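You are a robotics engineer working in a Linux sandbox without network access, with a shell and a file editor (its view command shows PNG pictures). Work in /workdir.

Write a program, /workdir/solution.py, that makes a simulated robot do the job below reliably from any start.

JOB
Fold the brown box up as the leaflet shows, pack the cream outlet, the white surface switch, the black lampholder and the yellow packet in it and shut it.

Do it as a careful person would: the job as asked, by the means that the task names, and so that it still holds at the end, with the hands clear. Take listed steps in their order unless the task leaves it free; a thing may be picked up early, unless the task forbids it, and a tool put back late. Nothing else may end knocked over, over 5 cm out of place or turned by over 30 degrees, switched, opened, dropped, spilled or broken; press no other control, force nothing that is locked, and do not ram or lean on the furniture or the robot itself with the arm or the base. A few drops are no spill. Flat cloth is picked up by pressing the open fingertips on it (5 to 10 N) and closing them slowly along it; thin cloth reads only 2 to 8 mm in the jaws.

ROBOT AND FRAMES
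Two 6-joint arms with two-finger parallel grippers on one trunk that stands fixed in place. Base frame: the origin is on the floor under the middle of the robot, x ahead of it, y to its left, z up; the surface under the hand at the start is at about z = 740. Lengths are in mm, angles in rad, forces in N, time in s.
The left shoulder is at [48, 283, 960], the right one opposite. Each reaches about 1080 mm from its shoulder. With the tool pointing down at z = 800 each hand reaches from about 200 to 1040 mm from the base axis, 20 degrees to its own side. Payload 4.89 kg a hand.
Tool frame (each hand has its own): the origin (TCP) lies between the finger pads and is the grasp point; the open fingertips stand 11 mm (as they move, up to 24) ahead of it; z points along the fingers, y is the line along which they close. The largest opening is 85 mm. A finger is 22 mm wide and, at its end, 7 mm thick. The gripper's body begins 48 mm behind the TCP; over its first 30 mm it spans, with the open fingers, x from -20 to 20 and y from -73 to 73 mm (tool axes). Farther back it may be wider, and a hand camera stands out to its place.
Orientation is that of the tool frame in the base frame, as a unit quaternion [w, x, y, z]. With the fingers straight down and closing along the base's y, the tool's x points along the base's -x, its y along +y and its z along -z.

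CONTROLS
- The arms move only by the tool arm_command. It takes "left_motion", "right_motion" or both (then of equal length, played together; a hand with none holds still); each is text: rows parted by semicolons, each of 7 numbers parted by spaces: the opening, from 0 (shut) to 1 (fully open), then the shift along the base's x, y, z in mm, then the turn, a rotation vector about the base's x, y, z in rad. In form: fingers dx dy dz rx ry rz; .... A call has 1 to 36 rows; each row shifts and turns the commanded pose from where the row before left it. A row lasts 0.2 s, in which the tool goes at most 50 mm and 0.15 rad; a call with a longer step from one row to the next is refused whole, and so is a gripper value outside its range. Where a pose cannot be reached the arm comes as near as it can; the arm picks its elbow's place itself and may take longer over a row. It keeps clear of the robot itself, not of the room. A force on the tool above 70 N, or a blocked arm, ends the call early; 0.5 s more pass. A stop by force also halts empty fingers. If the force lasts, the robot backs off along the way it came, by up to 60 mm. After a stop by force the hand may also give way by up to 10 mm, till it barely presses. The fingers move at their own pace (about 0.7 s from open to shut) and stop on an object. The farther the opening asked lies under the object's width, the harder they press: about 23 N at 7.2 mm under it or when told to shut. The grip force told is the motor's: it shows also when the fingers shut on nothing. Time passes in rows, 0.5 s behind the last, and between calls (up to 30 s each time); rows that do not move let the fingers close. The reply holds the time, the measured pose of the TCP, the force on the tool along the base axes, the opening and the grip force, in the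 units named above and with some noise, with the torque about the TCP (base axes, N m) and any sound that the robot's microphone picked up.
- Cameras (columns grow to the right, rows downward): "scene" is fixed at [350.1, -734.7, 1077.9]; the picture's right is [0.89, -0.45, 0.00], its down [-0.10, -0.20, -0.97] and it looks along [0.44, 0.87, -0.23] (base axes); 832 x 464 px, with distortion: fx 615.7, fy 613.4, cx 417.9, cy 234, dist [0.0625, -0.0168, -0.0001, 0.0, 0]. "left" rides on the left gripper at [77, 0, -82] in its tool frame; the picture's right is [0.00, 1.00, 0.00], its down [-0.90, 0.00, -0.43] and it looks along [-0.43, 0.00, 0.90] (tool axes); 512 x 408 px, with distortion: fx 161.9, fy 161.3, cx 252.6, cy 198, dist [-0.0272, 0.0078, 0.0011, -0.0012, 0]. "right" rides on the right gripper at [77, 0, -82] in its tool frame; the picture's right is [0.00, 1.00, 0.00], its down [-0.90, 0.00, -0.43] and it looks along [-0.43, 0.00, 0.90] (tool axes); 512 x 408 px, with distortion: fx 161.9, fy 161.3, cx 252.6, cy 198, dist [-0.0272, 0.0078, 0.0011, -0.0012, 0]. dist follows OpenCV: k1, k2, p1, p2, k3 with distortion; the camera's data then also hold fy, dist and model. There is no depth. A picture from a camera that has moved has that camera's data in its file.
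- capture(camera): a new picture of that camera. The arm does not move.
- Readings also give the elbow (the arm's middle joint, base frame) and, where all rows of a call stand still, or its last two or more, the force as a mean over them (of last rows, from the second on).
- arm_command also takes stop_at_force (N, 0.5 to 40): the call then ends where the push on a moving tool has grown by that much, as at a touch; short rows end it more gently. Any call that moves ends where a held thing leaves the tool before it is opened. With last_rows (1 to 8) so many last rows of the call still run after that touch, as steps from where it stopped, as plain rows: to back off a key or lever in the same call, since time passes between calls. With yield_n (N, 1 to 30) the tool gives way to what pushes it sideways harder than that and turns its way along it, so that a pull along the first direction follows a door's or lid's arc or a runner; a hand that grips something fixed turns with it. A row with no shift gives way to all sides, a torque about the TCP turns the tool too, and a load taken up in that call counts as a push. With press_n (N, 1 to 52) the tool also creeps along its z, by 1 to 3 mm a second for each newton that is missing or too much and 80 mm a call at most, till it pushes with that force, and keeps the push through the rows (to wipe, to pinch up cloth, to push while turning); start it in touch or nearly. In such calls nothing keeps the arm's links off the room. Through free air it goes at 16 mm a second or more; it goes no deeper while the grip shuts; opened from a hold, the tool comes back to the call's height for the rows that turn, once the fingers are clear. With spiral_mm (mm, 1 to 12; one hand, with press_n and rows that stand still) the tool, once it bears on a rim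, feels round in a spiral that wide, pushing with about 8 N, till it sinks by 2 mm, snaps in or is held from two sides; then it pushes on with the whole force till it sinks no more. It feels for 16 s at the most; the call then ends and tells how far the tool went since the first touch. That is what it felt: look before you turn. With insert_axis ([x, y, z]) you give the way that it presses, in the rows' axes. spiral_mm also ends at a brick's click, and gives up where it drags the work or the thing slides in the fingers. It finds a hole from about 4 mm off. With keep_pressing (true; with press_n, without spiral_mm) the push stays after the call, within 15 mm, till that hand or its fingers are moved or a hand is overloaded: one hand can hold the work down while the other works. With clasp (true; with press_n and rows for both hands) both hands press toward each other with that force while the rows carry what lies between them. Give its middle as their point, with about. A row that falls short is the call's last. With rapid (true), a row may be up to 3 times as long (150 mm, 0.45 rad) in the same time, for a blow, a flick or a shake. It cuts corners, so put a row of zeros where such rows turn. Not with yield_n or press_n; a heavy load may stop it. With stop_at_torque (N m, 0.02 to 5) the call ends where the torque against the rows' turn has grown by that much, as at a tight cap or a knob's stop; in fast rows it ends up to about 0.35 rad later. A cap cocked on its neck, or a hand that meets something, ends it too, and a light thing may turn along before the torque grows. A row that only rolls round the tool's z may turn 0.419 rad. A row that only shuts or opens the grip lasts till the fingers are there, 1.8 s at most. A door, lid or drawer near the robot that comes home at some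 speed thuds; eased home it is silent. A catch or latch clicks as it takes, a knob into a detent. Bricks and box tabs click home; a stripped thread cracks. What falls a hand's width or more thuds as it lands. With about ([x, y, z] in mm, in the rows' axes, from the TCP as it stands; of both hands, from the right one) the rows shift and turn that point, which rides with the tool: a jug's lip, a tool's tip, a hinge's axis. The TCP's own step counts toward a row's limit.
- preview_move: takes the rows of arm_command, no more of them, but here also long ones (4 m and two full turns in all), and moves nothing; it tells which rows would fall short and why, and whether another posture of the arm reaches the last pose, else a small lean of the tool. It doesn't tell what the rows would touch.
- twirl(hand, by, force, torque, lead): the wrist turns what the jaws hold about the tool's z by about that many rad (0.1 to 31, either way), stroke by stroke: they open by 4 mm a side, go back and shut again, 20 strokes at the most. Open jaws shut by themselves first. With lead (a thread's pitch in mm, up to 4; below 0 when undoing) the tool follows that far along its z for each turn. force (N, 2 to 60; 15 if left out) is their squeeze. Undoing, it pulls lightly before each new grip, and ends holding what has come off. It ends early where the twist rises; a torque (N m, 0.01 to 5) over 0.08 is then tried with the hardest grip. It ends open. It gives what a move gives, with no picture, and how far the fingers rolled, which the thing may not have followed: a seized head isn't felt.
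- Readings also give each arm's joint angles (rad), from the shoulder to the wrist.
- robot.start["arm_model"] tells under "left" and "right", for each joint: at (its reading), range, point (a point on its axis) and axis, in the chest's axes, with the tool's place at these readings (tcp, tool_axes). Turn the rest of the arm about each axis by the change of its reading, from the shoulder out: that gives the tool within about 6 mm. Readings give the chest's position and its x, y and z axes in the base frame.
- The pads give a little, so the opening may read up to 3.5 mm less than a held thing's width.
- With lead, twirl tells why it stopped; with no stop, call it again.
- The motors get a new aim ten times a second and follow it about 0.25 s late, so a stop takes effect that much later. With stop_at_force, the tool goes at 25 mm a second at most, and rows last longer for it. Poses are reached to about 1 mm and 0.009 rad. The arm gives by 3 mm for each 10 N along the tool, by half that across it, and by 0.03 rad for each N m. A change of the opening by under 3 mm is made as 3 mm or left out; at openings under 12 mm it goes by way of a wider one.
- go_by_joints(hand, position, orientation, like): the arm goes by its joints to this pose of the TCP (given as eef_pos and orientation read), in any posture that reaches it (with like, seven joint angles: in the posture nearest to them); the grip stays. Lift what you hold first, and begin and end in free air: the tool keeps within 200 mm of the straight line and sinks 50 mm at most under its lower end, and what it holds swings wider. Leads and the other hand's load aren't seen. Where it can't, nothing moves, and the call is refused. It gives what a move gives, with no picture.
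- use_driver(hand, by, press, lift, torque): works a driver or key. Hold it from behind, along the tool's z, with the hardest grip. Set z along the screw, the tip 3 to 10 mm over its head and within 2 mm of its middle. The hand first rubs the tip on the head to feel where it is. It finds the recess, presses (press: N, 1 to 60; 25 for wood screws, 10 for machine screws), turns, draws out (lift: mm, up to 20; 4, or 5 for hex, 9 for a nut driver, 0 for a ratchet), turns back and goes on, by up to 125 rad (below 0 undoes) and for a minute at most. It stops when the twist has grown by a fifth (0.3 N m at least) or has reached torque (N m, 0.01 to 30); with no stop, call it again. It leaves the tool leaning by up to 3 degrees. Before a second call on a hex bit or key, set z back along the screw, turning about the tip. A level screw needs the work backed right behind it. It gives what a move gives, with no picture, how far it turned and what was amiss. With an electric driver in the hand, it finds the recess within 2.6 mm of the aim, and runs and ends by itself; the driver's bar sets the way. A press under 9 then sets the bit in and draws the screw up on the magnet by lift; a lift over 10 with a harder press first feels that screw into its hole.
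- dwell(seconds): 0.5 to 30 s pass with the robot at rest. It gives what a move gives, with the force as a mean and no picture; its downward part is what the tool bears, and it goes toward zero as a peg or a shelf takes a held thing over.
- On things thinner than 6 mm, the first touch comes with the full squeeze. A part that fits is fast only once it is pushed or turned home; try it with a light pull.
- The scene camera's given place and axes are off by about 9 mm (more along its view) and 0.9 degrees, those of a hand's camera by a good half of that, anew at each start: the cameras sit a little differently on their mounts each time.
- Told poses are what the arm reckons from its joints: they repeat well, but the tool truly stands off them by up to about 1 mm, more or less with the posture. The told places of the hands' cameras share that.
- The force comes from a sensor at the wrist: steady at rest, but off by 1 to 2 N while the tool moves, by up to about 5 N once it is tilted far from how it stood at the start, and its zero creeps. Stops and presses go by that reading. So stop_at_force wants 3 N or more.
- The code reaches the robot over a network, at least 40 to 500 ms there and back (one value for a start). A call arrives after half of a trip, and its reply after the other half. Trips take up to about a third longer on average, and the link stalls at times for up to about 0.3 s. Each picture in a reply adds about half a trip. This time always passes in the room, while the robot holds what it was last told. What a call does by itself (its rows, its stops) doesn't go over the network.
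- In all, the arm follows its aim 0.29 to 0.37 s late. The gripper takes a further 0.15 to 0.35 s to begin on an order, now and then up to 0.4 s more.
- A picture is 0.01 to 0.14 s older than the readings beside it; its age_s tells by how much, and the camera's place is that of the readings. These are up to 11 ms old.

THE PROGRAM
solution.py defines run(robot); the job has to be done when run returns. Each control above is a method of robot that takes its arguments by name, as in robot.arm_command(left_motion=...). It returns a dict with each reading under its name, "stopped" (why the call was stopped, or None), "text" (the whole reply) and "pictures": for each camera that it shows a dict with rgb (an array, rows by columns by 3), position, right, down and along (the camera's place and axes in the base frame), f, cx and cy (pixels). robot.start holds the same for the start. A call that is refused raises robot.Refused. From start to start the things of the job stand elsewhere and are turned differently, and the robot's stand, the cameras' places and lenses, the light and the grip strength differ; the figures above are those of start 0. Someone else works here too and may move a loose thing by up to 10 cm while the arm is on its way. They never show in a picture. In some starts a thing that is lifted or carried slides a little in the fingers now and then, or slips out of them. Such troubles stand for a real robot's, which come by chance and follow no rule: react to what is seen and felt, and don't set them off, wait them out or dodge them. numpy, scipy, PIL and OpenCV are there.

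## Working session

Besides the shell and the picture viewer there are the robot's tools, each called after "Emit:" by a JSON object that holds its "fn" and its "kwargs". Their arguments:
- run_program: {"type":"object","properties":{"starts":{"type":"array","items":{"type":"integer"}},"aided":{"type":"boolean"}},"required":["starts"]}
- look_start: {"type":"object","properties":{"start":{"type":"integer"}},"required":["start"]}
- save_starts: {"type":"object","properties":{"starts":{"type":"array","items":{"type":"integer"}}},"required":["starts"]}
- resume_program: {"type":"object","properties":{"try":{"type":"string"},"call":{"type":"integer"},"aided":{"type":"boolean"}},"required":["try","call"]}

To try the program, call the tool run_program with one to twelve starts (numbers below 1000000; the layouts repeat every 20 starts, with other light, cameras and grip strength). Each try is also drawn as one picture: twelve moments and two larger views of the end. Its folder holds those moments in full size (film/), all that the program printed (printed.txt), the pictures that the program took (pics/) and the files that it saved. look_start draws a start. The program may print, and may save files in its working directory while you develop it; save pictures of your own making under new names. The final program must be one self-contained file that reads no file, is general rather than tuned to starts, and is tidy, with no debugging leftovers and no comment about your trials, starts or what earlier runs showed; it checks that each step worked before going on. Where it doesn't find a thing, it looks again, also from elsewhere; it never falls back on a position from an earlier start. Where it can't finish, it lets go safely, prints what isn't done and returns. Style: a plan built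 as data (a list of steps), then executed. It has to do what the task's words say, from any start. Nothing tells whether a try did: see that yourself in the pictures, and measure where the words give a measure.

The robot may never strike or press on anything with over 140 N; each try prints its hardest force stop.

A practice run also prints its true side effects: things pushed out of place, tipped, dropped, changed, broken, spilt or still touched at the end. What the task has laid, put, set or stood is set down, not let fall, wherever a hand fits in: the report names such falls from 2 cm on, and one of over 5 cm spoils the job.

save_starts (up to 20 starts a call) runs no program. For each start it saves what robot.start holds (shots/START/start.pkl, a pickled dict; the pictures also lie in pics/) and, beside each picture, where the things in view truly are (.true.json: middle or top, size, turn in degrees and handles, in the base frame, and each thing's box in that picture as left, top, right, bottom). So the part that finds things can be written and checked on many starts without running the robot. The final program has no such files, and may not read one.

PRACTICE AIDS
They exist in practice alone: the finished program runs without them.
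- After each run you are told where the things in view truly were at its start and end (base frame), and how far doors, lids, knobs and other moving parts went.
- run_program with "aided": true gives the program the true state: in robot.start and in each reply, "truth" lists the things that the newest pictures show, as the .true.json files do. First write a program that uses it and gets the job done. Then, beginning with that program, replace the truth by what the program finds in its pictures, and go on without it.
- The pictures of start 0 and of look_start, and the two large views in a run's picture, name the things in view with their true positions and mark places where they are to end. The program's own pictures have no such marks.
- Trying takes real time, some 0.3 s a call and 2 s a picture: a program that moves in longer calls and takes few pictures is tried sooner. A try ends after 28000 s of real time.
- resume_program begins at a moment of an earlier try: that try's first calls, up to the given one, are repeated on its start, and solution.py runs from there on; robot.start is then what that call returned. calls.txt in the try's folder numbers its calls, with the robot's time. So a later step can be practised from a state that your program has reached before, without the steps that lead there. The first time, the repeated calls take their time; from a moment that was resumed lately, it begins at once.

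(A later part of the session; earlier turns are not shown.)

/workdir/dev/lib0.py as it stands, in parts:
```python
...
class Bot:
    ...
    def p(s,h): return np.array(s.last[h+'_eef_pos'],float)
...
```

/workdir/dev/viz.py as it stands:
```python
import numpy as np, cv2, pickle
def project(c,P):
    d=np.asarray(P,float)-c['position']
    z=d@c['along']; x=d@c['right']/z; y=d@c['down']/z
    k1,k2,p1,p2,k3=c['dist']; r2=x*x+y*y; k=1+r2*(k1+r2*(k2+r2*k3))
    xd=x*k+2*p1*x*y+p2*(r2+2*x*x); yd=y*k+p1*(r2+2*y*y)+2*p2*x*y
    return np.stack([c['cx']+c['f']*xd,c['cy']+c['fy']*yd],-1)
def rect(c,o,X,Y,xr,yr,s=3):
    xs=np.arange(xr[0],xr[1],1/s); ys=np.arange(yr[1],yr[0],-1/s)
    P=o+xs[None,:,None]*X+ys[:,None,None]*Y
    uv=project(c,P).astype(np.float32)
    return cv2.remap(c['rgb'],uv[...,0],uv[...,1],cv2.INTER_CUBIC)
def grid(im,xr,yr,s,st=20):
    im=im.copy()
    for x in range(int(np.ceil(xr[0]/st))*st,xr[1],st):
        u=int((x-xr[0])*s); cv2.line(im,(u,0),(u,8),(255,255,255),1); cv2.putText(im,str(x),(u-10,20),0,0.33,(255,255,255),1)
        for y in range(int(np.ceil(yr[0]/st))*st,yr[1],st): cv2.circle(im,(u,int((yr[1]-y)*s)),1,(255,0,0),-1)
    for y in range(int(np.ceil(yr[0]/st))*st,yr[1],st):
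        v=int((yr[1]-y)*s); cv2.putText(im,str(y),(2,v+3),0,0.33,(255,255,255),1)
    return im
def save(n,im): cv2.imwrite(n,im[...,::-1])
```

Emit:
{"fn": "run_program", "kwargs": {"starts": [2,9,11,16,17], "aided": true}}

```text
start 2: the program ran to its end; ended at 45 s after 27 calls; force stops 0; side effects: none; picture: runs/037_start2/film.png
truly, at the start (base frame, mm): brown box middle [623.0, 174.0, 741.0], turned -86.0 degrees; cream outlet middle [681.0, -154.0, 765.0], turned -118.0 degrees; brown box inside top [625.0, 175.0, 743.0], turned -86.0 degrees; white surface switch middle [638.0, -236.0, 763.0], turned -118.0 degrees; black lampholder middle [588.0, -106.0, 766.0], turned -118.0 degrees; yellow packet middle [545.0, -187.0, 761.0], turned -118.0 degrees; brown box left back ear middle [721.0, 297.0, 741.0], turned to 0.0 degrees (shut 90.0, open 0.0); brown box back wall middle [729.0, 182.0, 741.0], turned to -0.0 degrees (shut 90.0, open 0.0); brown box left side middle [615.0, 290.0, 741.0], turned to 0.0 degrees (shut 90.0, open 0.0); small black board middle [616.0, -171.0, 745.0], turned -118.0 degrees; brown box left lid wing middle [826.0, 294.0, 741.0], turned to 0.0 degrees (shut 90.0, open 0.0); brown box lid middle [830.0, 188.0, 741.0], turned to -0.0 degrees (shut 90.0, open 0.0); brown box front wall middle [517.0, 167.0, 741.0], turned to -0.0 degrees (shut 90.0, open 0.0); brown box left front ear middle [508.0, 283.0, 741.0], turned to -0.0 degrees (shut 90.0, open 0.0); brown box right back ear middle [736.0, 66.0, 741.0], turned to 0.0 degrees (shut 90.0, open 0.0); brown box right side middle [631.0, 58.0, 741.0], turned to 0.0 degrees (shut 90.0, open 0.0)
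truly, at the end (base frame, mm): brown box middle [623.0, 174.0, 741.0], turned -86.0 degrees; cream outlet middle [681.0, -154.0, 765.0], turned -118.0 degrees; brown box inside top [625.0, 175.0, 743.0], turned -86.0 degrees; white surface switch middle [638.0, -236.0, 763.0], turned -118.0 degrees; black lampholder middle [588.0, -106.0, 766.0], turned -118.0 degrees; yellow packet middle [545.0, -187.0, 761.0], turned -118.0 degrees; small black board middle [616.0, -171.0, 745.0], turned -118.0 degrees; brown box right front ear middle [524.0, 51.0, 741.0], turned to -0.0 degrees (shut 90.0, open 0.0); brown box left front ear middle [508.0, 283.0, 741.0], turned to -0.0 degrees (shut 90.0, open 0.0); brown box left side middle [615.0, 290.0, 741.0], turned to 0.0 degrees (shut 90.0, open 0.0); brown box right side middle [631.0, 58.0, 741.0], turned to 0.0 degrees (shut 90.0, open 0.0); brown box inner wall middle [462.0, 163.0, 741.0], turned to -0.0 degrees (shut 90.0, open 0.0)
truly, parts that move: brown box left back ear turns from 90 (shut) to 0 (open) degrees: 0 at the start, 0 to 0 on the way, 0 at the end; brown box back wall turns from 90 (shut) to 0 (open) degrees: -0 at the start, -0 to -0 on the way, -0 at the end; brown box left side turns from 90 (shut) to 0 (open) degrees: 0 at the start, 0 to 0 on the way, 0 at the end; brown box left lid wing turns from 90 (shut) to 0 (open) degrees: 0 at the start, 0 to 0 on the way, 0 at the end; brown box lid turns from 90 (shut) to 0 (open) degrees: -0 at the start, -0 to -0 on the way, -0 at the end; brown box front wall turns from 90 (shut) to 0 (open) degrees: -0 at the start, -0 to -0 on the way, -0 at the end; brown box left front ear turns from 90 (shut) to 0 (open) degrees: -0 at the start, -0 to -0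 on the way, -0 at the end; brown box right back ear turns from 90 (shut) to 0 (open) degrees: 0 at the start, 0 to 0 on the way, 0 at the end
[623.2 174.4 740. ] 4.002781960473199

start 9: the program ran to its end; ended at 46 s after 27 calls; force stops 0; side effects: none; picture: runs/037_start9/film.png
truly, at the start (base frame, mm): brown box middle [683.0, 150.0, 741.0], turned -120.0 degrees; cream outlet middle [712.0, -235.0, 765.0], turned 168.0 degrees; brown box inside top [685.0, 150.0, 743.0], turned -120.0 degrees; white surface switch middle [622.0, -216.0, 763.0], turned 168.0 degrees; black lampholder middle [734.0, -133.0, 766.0], turned 168.0 degrees; yellow packet middle [644.0, -113.0, 761.0], turned 168.0 degrees; brown box front wall middle [591.0, 203.0, 741.0], turned to -0.0 degrees (shut 90.0, open 0.0); brown box left front ear middle [648.0, 305.0, 741.0], turned to -0.0 degrees (shut 90.0, open 0.0); brown box wall top middle [567.0, 217.0, 741.0], turned to -0.0 degrees (shut 90.0, open 0.0); brown box inner wall middle [543.0, 231.0, 741.0], turned to -0.0 degrees (shut 90.0, open 0.0); brown box left side middle [741.0, 251.0, 741.0], turned to 0.0 degrees (shut 90.0, open 0.0); small black board middle [678.0, -177.0, 745.0], turned 168.0 degrees; brown box right front ear middle [532.0, 104.0, 741.0], turned to -0.0 degrees (shut 90.0, open 0.0); brown box right side middle [625.0, 50.0, 741.0], turned to 0.0 degrees (shut 90.0, open 0.0); brown box left back ear middle [833.0, 198.0, 741.0], turned to 0.0 degrees (shut 90.0, open 0.0); brown box back wall middle [776.0, 97.0, 741.0], turned to -0.0 degrees (shut 90.0, open 0.0)
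truly, at the end (base frame, mm): brown box middle [683.0, 150.0, 741.0], turned -120.0 degrees; cream outlet middle [712.0, -235.0, 765.0], turned 168.0 degrees; brown box inside top [685.0, 150.0, 743.0], turned -120.0 degrees; white surface switch middle [622.0, -216.0, 763.0], turned 168.0 degrees; black lampholder middle [734.0, -133.0, 766.0], turned 168.0 degrees; yellow packet middle [644.0, -113.0, 761.0], turned 168.0 degrees; small black board middle [678.0, -177.0, 745.0], turned 168.0 degrees; brown box left front ear middle [648.0, 305.0, 741.0], turned to -0.0 degrees (shut 90.0, open 0.0); brown box inner wall middle [543.0, 231.0, 741.0], turned to -0.0 degrees (shut 90.0, open 0.0); brown box wall top middle [567.0, 217.0, 741.0], turned to -0.0 degrees (shut 90.0, open 0.0); brown box front wall middle [591.0, 203.0, 741.0], turned to -0.0 degrees (shut 90.0, open 0.0); brown box right side middle [625.0, 50.0, 741.0], turned to 0.0 degrees (shut 90.0, open 0.0); brown box right back ear middle [717.0, -3.0, 741.0], turned to 0.0 degrees (shut 90.0, open 0.0); brown box right front ear middle [532.0, 104.0, 741.0], turned to -0.0 degrees (shut 90.0, open 0.0)
truly, parts that move: brown box front wall turns from 90 (shut) to 0 (open) degrees: -0 at the start, -0 to -0 on the way, -0 at the end; brown box left front ear turns from 90 (shut) to 0 (open) degrees: -0 at the start, -0 to -0 on the way, -0 at the end; brown box wall top turns from 90 (shut) to 0 (open) degrees: -0 at the start, -0 to -0 on the way, -0 at the end; brown box inner wall turns from 90 (shut) to 0 (open) degrees: -0 at the start, -0 to -0 on the way, -0 at the end; brown box left side turns from 90 (shut) to 0 (open) degrees: 0 at the start, 0 to 0 on the way, 0 at the end; brown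 box right front ear turns from 90 (shut) to 0 (open) degrees: -0 at the start, -0 to -0 on the way, -0 at the end; brown box right side turns from 90 (shut) to 0 (open) degrees: 0 at the start, 0 to 0 on the way, 0 at the end; brown box left back ear turns from 90 (shut) to 0 (open) degrees: 0 at the start, 0 to 0 on the way, 0 at the end
[683.4 150.4 740. ] -29.92435128812127

start 11: the program ran to its end; ended at 40 s after 27 calls; force stops 0; side effects: none; picture: runs/037_start11/film.png
truly, at the start (base frame, mm): brown box middle [685.0, 244.0, 741.0], turned 30.0 degrees; cream outlet middle [532.0, -76.0, 765.0], turned 8.0 degrees; brown box inside top [684.0, 245.0, 743.0], turned 30.0 degrees; white surface switch middle [624.0, -64.0, 763.0], turned 8.0 degrees; black lampholder middle [546.0, -180.0, 766.0], turned 8.0 degrees; yellow packet middle [637.0, -168.0, 761.0], turned 8.0 degrees; brown box left side middle [584.0, 186.0, 741.0], turned to 0.0 degrees (shut 90.0, open 0.0); brown box left back ear middle [532.0, 278.0, 741.0], turned to 0.0 degrees (shut 90.0, open 0.0); brown box back wall middle [632.0, 336.0, 741.0], turned to -0.0 degrees (shut 90.0, open 0.0); white face plate middle [740.0, -495.0, 757.0], turned -90.0 degrees; brown box left front ear middle [638.0, 93.0, 741.0], turned to -0.0 degrees (shut 90.0, open 0.0); brown box left lid wing middle [488.0, 373.0, 741.0], turned to 0.0 degrees (shut 90.0, open 0.0); brown box front wall middle [738.0, 152.0, 741.0], turned to -0.0 degrees (shut 90.0, open 0.0); brown box lid middle [582.0, 423.0, 741.0], turned to -0.0 degrees (shut 90.0, open 0.0); card box leaflet middle [919.0, -188.0, 873.0], turned -108.0 degrees; brown box wall top middle [752.0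, 127.0, 741.0], turned to -0.0 degrees (shut 90.0, open 0.0)
truly, at the end (base frame, mm): brown box middle [685.0, 244.0, 741.0], turned 30.0 degrees; cream outlet middle [532.0, -76.0, 765.0], turned 8.0 degrees; brown box inside top [684.0, 245.0, 743.0], turned 30.0 degrees; white surface switch middle [624.0, -64.0, 763.0], turned 8.0 degrees; black lampholder middle [546.0, -180.0, 766.0], turned 8.0 degrees; yellow packet middle [637.0, -168.0, 761.0], turned 8.0 degrees; small black board middle [584.0, -119.0, 745.0], turned 8.0 degrees; brown box lid flap middle [534.0, 507.0, 741.0], turned to -0.0 degrees (shut 90.0, open 0.0); brown box lid middle [582.0, 423.0, 741.0], turned to -0.0 degrees (shut 90.0, open 0.0); brown box left front ear middle [638.0, 93.0, 741.0], turned to -0.0 degrees (shut 90.0, open 0.0); brown box right lid wing middle [672.0, 479.0, 741.0], turned to 0.0 degrees (shut 90.0, open 0.0); brown box left lid wing middle [488.0, 373.0, 741.0], turned to 0.0 degrees (shut 90.0, open 0.0); brown box left side middle [584.0, 186.0, 741.0], turned to 0.0 degrees (shut 90.0, open 0.0); brown box back wall middle [632.0, 336.0, 741.0], turned to -0.0 degrees (shut 90.0, open 0.0)
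truly, parts that move: brown box left side turns from 90 (shut) to 0 (open) degrees: 0 at the start, 0 to 0 on the way, 0 at the end; brown box left back ear turns from 90 (shut) to 0 (open) degrees: 0 at the start, 0 to 0 on the way, 0 at the end; brown box back wall turns from 90 (shut) to 0 (open) degrees: -0 at the start, -0 to -0 on the way, -0 at the end; brown box left front ear turns from 90 (shut) to 0 (open) degrees: -0 at the start, -0 to -0 on the way, -0 at the end; brown box left lid wing turns from 90 (shut) to 0 (open) degrees: 0 at the start, 0 to 0 on the way, 0 at the end; brown box front wall turns from 90 (shut) to 0 (open) degrees: -0 at the start, -0 to -0 on the way, -0 at the end; brown box lid turns from 90 (shut) to 0 (open) degrees: -0 at the start, -0 to -0 on the way, -0 at the end; brown box wall top turns from 90 (shut) to 0 (open) degrees: -0 at the start, -0 to -0 on the way, -0 at the end
[684.5 243.7 740. ] 119.92435128812126
  > right hand out of reach, approached as far as the arm can: row 9 (row 9: joint 3 at its end (1 is at the shoulder); short by 18.0 mm and 0.0 rad)
  > right hand out of reach, approached as far as the arm can: row 12 (row 12: joint 3 at its end (1 is at the shoulder); short by 5.0 mm and 0.07 rad)
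  > right hand out of reach, approached as far as the arm can: row 4 (row 4: joint 3 at its end (1 is at the shoulder); short by 4.0 mm and 0.14 rad)
  > right hand out of reach, approached as far as the arm can: row 2 (row 2: joint 3 at its end (1 is at the shoulder); short by 5.0 mm and 0.07 rad)

start 16: the program ran to its end; ended at 44 s after 27 calls; force stops 0; side effects: none; picture: runs/037_start16/film.png
truly, at the start (base frame, mm): brown box middle [526.0, 266.0, 741.0], turned -98.0 degrees; cream outlet middle [453.0, -52.0, 765.0], turned 86.0 degrees; brown box inside top [528.0, 266.0, 743.0], turned -98.0 degrees; white surface switch middle [459.0, 39.0, 763.0], turned 86.0 degrees; black lampholder middle [557.0, -60.0, 766.0], turned 86.0 degrees; yellow packet middle [564.0, 32.0, 761.0], turned 86.0 degrees; card box leaflet middle [753.0, -126.0, 873.0], turned -96.0 degrees; brown box left side middle [543.0, 381.0, 741.0], turned to 0.0 degrees (shut 90.0, open 0.0); small black board middle [506.0, -11.0, 745.0], turned 86.0 degrees; brown box left back ear middle [647.0, 365.0, 741.0], turned to 0.0 degrees (shut 90.0, open 0.0); brown box left front ear middle [436.0, 396.0, 741.0], turned to -0.0 degrees (shut 90.0, open 0.0); brown box back wall middle [631.0, 251.0, 741.0], turned to -0.0 degrees (shut 90.0, open 0.0); brown box left lid wing middle [749.0, 340.0, 741.0], turned to 0.0 degrees (shut 90.0, open 0.0); white face plate middle [590.0, -445.0, 757.0], turned -90.0 degrees; brown box front wall middle [421.0, 281.0, 741.0], turned to -0.0 degrees (shut 90.0, open 0.0); blue work t-shirt middle [823.0, 574.0, 790.0], its own corners (two of the hem, then the upper outer ends) [[922.0, 531.0, 746.0], [890.0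, 549.0, 745.0], [921.0, 614.0, 774.0], [920.0, 599.0, 748.0]], the middle of its top edge [765.0, 596.0, 822.0], 12% lying open
truly, at the end (base frame, mm): brown box middle [526.0, 266.0, 741.0], turned -98.0 degrees; cream outlet middle [453.0, -52.0, 765.0], turned 86.0 degrees; brown box inside top [528.0, 266.0, 743.0], turned -98.0 degrees; white surface switch middle [459.0, 39.0, 763.0], turned 86.0 degrees; black lampholder middle [557.0, -60.0, 766.0], turned 86.0 degrees; yellow packet middle [564.0, 32.0, 761.0], turned 86.0 degrees; small black board middle [506.0, -11.0, 745.0], turned 86.0 degrees; card box leaflet middle [753.0, -126.0, 873.0], turned -96.0 degrees; brown box left front ear middle [436.0, 396.0, 741.0], turned to -0.0 degrees (shut 90.0, open 0.0); brown box left side middle [543.0, 381.0, 741.0], turned to 0.0 degrees (shut 90.0, open 0.0); brown box right side middle [509.0, 151.0, 741.0], turned to 0.0 degrees (shut 90.0, open 0.0); brown box right front ear middle [403.0, 167.0, 741.0], turned to -0.0 degrees (shut 90.0, open 0.0); brown box right back ear middle [614.0, 136.0, 741.0], turned to 0.0 degrees (shut 90.0, open 0.0); brown box left back ear middle [647.0, 365.0, 741.0], turned to 0.0 degrees (shut 90.0, open 0.0); blue work t-shirt middle [823.0, 574.0, 790.0], its own corners (two of the hem, then the upper outer ends) [[922.0, 531.0, 746.0], [890.0, 549.0, 745.0], [921.0, 614.0, 774.0], [920.0, 599.0, 748.0]], the middle of its top edge [765.0, 596.0, 822.0], 12% lying open; brown box right lid wing middle [719.0, 131.0, 741.0], turned to 0.0 degrees (shut 90.0, open 0.0)
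truly, parts that move: brown box left side turns from 90 (shut) to 0 (open) degrees: 0 at the start, 0 to 0 on the way, 0 at the end; brown box left back ear turns from 90 (shut) to 0 (open) degrees: 0 at the start, 0 to 0 on the way, 0 at the end; brown box left front ear turns from 90 (shut) to 0 (open) degrees: -0 at the start, -0 to -0 on the way, -0 at the end; brown box back wall turns from 90 (shut) to 0 (open) degrees: -0 at the start, -0 to -0 on the way, -0 at the end; brown box left lid wing turns from 90 (shut) to 0 (open) degrees: 0 at the start, 0 to 0 on the way, 0 at the end; brown box front wall turns from 90 (shut) to 0 (open) degrees: -0 at the start, -0 to -0 on the way, -0 at the end; brown box wall top turns from 90 (shut) to 0 (open) degrees: -0 at the start, -0 to -0 on the way, -0 at the end; brown box lid turns from 90 (shut) to 0 (open) degrees: -0 at the start, -0 to -0 on the way, -0 at the end
[526.1 265.9 740. ] -8.032707801560454
  > left hand out of reach, approached as far as the arm can: row 12 (row 12: joint 6 at its end (1 is at the shoulder); short by 2.0 mm and 0.087 rad)

start 17: the program ran to its end; ended at 47 s after 27 calls; force stops 0; side effects: none; picture: runs/037_start17/film.png
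truly, at the start (base frame, mm): brown box middle [594.0, 176.0, 741.0], turned -77.0 degrees; cream outlet middle [575.0, -60.0, 765.0], turned -51.0 degrees; brown box inside top [595.0, 176.0, 743.0], turned -77.0 degrees; white surface switch middle [634.0, -131.0, 763.0], turned -51.0 degrees; black lampholder middle [494.0, -126.0, 766.0], turned -51.0 degrees; yellow packet middle [553.0, -197.0, 761.0], turned -51.0 degrees; brown box left side middle [568.0, 289.0, 741.0], turned to 0.0 degrees (shut 90.0, open 0.0); brown box front wall middle [490.0, 152.0, 741.0], turned to -0.0 degrees (shut 90.0, open 0.0); brown box left front ear middle [463.0, 265.0, 741.0], turned to -0.0 degrees (shut 90.0, open 0.0); brown box back wall middle [697.0, 199.0, 741.0], turned to -0.0 degrees (shut 90.0, open 0.0); brown box left back ear middle [671.0, 312.0, 741.0], turned to 0.0 degrees (shut 90.0, open 0.0); brown box wall top middle [463.0, 146.0, 741.0], turned to -0.0 degrees (shut 90.0, open 0.0); brown box inner wall middle [436.0, 140.0, 741.0], turned to -0.0 degrees (shut 90.0, open 0.0); brown box right side middle [619.0, 63.0, 741.0], turned to 0.0 degrees (shut 90.0, open 0.0); brown box right front ear middle [515.0, 39.0, 741.0], turned to -0.0 degrees (shut 90.0, open 0.0); brown box right back ear middle [723.0, 86.0, 741.0], turned to 0.0 degrees (shut 90.0, open 0.0)
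truly, at the end (base frame, mm): brown box middle [594.0, 176.0, 741.0], turned -77.0 degrees; cream outlet middle [575.0, -60.0, 765.0], turned -51.0 degrees; brown box inside top [595.0, 176.0, 743.0], turned -77.0 degrees; white surface switch middle [634.0, -131.0, 763.0], turned -51.0 degrees; black lampholder middle [494.0, -126.0, 766.0], turned -51.0 degrees; yellow packet middle [553.0, -197.0, 761.0], turned -51.0 degrees; small black board middle [565.0, -126.0, 745.0], turned -51.0 degrees; brown box right front ear middle [515.0, 39.0, 741.0], turned to -0.0 degrees (shut 90.0, open 0.0); brown box left side middle [568.0, 289.0, 741.0], turned to 0.0 degrees (shut 90.0, open 0.0); brown box left front ear middle [463.0, 265.0, 741.0], turned to -0.0 degrees (shut 90.0, open 0.0); brown box right side middle [619.0, 63.0, 741.0], turned to 0.0 degrees (shut 90.0, open 0.0); brown box left back ear middle [671.0, 312.0, 741.0], turned to 0.0 degrees (shut 90.0, open 0.0); brown box inner wall middle [436.0, 140.0, 741.0], turned to -0.0 degrees (shut 90.0, open 0.0); brown box wall top middle [463.0, 146.0, 741.0], turned to -0.0 degrees (shut 90.0, open 0.0); brown box front wall middle [490.0, 152.0, 741.0], turned to -0.0 degrees (shut 90.0, open 0.0)
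truly, parts that move: brown box left side turns from 90 (shut) to 0 (open) degrees: 0 at the start, 0 to 0 on the way, 0 at the end; brown box front wall turns from 90 (shut) to 0 (open) degrees: -0 at the start, -0 to -0 on the way, -0 at the end; brown box left front ear turns from 90 (shut) to 0 (open) degrees: -0 at the start, -0 to -0 on the way, -0 at the end; brown box back wall turns from 90 (shut) to 0 (open) degrees: -0 at the start, -0 to -0 on the way, -0 at the end; brown box left back ear turns from 90 (shut) to 0 (open) degrees: 0 at the start, 0 to 0 on the way, 0 at the end; brown box wall top turns from 90 (shut) to 0 (open) degrees: -0 at the start, -0 to -0 on the way, -0 at the end; brown box inner wall turns from 90 (shut) to 0 (open) degrees: -0 at the start, -0 to -0 on the way, -0 at the end; brown box right side turns from 90 (shut) to 0 (open) degrees: 0 at the start, 0 to 0 on the way, 0 at the end
[593.6 176.  740. ] 12.768370842638596
```

```bash
cd /workdir && cat > /tmp/c.py <<'EOF'
import sys; sys.path.insert(0,'dev')
from viz import *
import glob
np.set_printoptions(precision=2,suppress=True,linewidth=200)
rows=[]
for s in (2,9,11,16,17):
    V,o,B,T=pickle.load(open(f'runs/037_start{s}/views.pkl','rb'))
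    rows.append(np.hstack([cv2.resize(V[i][1]['rgb'],None,fx=.6,fy=.6,interpolation=cv2.INTER_AREA) for i in (0,1,2,3,5,11)]))
save('my/sv.png',np.vstack(rows))
import json
for s in range(20):
    d=pickle.load(open(f'shots/{s}/start.pkl','rb'))
    for h in ('left','right'):
        c=d['pictures'][h]; T={t['name']:t for t in json.load(open(f'shots/{s}/pics/000_{h}.true.json'))['things']}
        im=c['rgb'].astype(float); L=np.log(im+4); a=L[...,0]-L[...,1]; bb=L[...,2]-L[...,1]
        g=(a<-0.08)&(bb<0.15)&(im[...,1]>50); tab=np.median(im[g],0); Lt=np.log(tab+4)
        out='%2d %s tab %s'%(s,h[0],tab.astype(int))
        for n in ('brown box','cream outlet','white surface switch','yellow packet','small black board'):
            if n in T:
                t=T[n]; p=np.array(t['centre']); p[2]=t['foot_top_z'][1]; u,v=project(c,p).astype(int); r=2 if 'board' in n else 5
                if 6<u<505 and 6<v<230:
                    m=np.log(np.median(im[v-r:v+r+1,u-r:u+r+1].reshape(-1,3),0)+4)-Lt; out+=' | %s %.2f %.2f %.2f'%(n.split()[-1][:3],m[0]-m[1],m[2]-m[1],m[1])
        if s%2==0: print(out)
EOF
python /tmp/c.py
```

```text
 0 l tab [127 143 130] | box 0.26 -0.18 0.24 | pac 0.15 -0.86 0.42 | boa 0.07 0.09 -0.54
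 0 r tab [138 157 146] | box 0.29 -0.21 0.09 | out 0.15 -0.10 0.45 | swi 0.12 0.02 0.46 | pac 0.17 -0.68 0.41 | boa 0.09 0.07 -0.64
 2 l tab [108 133 126] | box 0.27 -0.16 0.21 | out 0.20 0.01 0.64 | swi 0.20 0.05 0.64 | boa 0.09 0.09 -0.30
 2 r tab [127 152 147] | box 0.26 -0.19 0.03 | out 0.17 -0.08 0.45 | swi 0.15 -0.01 0.44 | pac 0.21 -1.05 0.38 | boa 0.07 0.08 -0.58
 4 l tab [123 140 127] | box 0.27 -0.17 0.17 | out 0.14 0.04 0.52 | swi 0.14 0.07 0.51 | pac 0.18 -0.64 0.46
 4 r tab [132 155 148] | out 0.14 -0.05 0.43 | swi 0.11 -0.01 0.41 | pac 0.21 -1.48 0.31
 6 l tab [114 132 119] | box 0.28 -0.15 0.25 | out 0.18 -0.08 0.55 | swi 0.14 -0.01 0.55 | pac 0.21 -0.91 0.56 | boa 0.09 0.09 -0.51
 6 r tab [140 169 157] | swi 0.15 -0.03 0.40 | pac 0.19 -1.28 0.39 | boa 0.08 0.07 -0.62
 8 l tab [114 132 116] | box 0.29 -0.20 0.13 | out 0.16 -0.07 0.53 | pac 0.18 -0.82 0.53 | boa 0.13 0.03 -0.13
 8 r tab [125 143 130] | box 0.28 -0.21 -0.09 | out 0.15 -0.09 0.38 | swi 0.12 0.06 0.39 | pac 0.17 -0.80 0.37 | boa 0.07 0.08 -0.61
10 l tab [124 143 133] | box 0.27 -0.17 0.25 | out 0.13 -0.04 0.51 | pac 0.16 -0.87 0.43 | boa 0.07 0.07 -0.52
10 r tab [141 160 150] | box 0.27 -0.17 0.12
12 l tab [116 130 119] | box 0.28 -0.17 0.23 | out 0.13 -0.03 0.64 | swi 0.12 0.01 0.60 | pac 0.20 -0.91 0.53 | boa 0.06 0.06 -0.43
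12 r tab [143 165 157] | box 0.28 -0.21 0.00 | out 0.14 -0.04 0.43 | swi 0.13 -0.00 0.40 | pac 0.21 -1.02 0.30 | boa 0.08 0.07 -0.62
14 l tab [122 140 126] | box 0.25 -0.18 0.17 | out 0.11 0.04 0.52 | swi 0.11 0.10 0.53 | pac 0.12 -0.31 0.52 | boa 0.07 0.03 -0.28
14 r tab [145 161 142] | out 0.13 -0.11 0.41 | swi 0.10 0.08 0.45 | pac 0.13 -0.72 0.42 | boa 0.06 0.08 -0.60
16 l tab [115 129 116] | box 0.27 -0.17 0.34 | swi 0.11 0.01 0.67 | pac 0.14 -0.99 0.64 | boa 0.07 0.09 -0.33
16 r tab [108 123 113] | box 0.29 -0.19 0.08 | out 0.15 -0.10 0.48 | swi 0.12 0.01 0.44 | pac 0.23 -1.18 0.37 | boa 0.10 0.07 -0.64
18 l tab [ 96 108  92] | box 0.27 -0.16 0.30 | out 0.14 -0.07 0.69 | swi 0.11 0.09 0.68 | boa 0.10 0.09 -0.32
18 r tab [135 153 134] | box 0.26 -0.20 0.09 | out 0.15 -0.13 0.42 | swi 0.12 -0.01 0.42 | pac 0.20 -1.10 0.40 | boa 0.09 0.08 -0.60
```

View /workdir/my/sv.png

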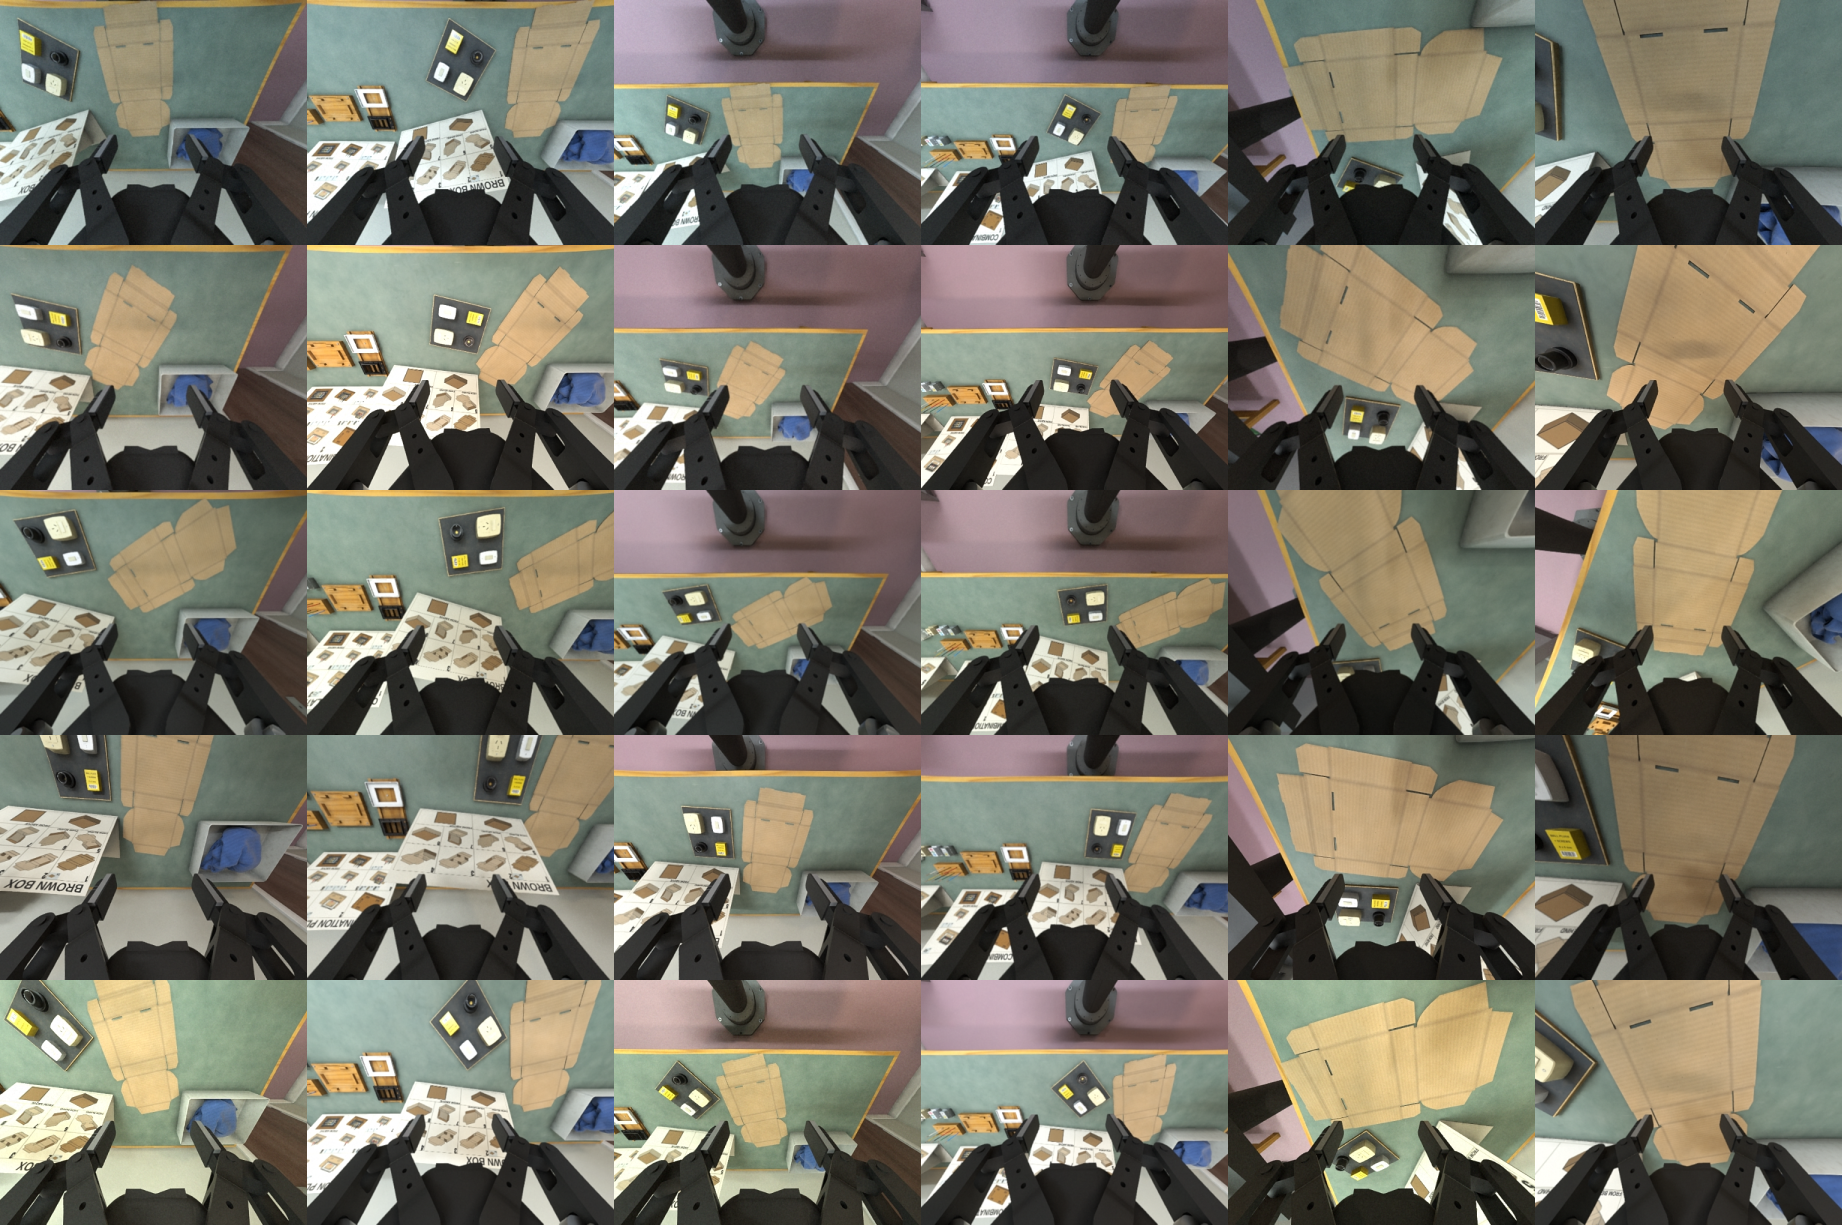

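```bash
cd /workdir && cat > /tmp/c.py <<'EOF'
import sys; sys.path.insert(0,'dev')
from viz import *
np.set_printoptions(precision=2,suppress=True,linewidth=200)
rows=[]
for s,i in ((2,1),(9,1),(11,1),(16,3),(17,1)):
    V,o,B,T=pickle.load(open(f'runs/037_start{s}/views.pkl','rb'))
    c=V[i][1]; u,v=project(c,np.array(T['small black board']['centre'])).astype(int); v=max(v,70)
    rows.append(cv2.resize(c['rgb'][v-70:v+70,u-70:u+70],None,fx=2.7,fy=2.7,interpolation=cv2.INTER_CUBIC))
top=np.hstack(rows)
sc=cv2.imread('runs/035_start0/pics/257_scene.png')[...,::-1][300:400,340:540]
sc=cv2.resize(sc,None,fx=5,fy=5,interpolation=cv2.INTER_CUBIC)
r=cv2.imread('runs/035_start0/pics/301_right.png')[...,::-1]; r=cv2.resize(r[:288],(top.shape[1]-1000,500))
save('my/items.png',np.vstack([top,np.hstack([sc,r])]))
V,o,B,T=pickle.load(open(f'runs/037_start16/views.pkl','rb'))
for i in (2,3):
    c=V[i][1]; P=np.array([[x,c['position'][1]-150,740] for x in range(250,320,4)]); uv=project(c,P).round().astype(int); px=np.log(c['rgb'][uv[:,1],uv[:,0]]+4.); px-=px[-1]
    print(P[:,0]); print(px[:,0]-px[:,1]); print(px[:,2]-px[:,1])
EOF
python /tmp/c.py
```

```text
[250. 254. 258. 262. 266. 270. 274. 278. 282. 286. 290. 294. 298. 302. 306. 310. 314. 318.]
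[0.11 0.1  0.1  0.09 0.09 0.11 0.3  0.35 0.34 0.3  0.14 0.02 0.   0.01 0.01 0.01 0.   0.  ]
[ 0.06  0.06  0.05  0.05  0.08  0.01 -0.33 -0.48 -0.49 -0.35 -0.14 -0.01  0.    0.    0.   -0.01  0.01  0.  ]
[250. 254. 258. 262. 266. 270. 274. 278. 282. 286. 290. 294. 298. 302. 306. 310. 314. 318.]
[ 0.28  0.28  0.29  0.3   0.29  0.29  0.29  0.29  0.3   0.3   0.33  0.36  0.34  0.26  0.09  0.01 -0.03  0.  ]
[ 0.11  0.11  0.11  0.12  0.12  0.12  0.13  0.12  0.12  0.02 -0.3  -0.55 -0.55 -0.35 -0.08 -0.   -0.01  0.  ]
```

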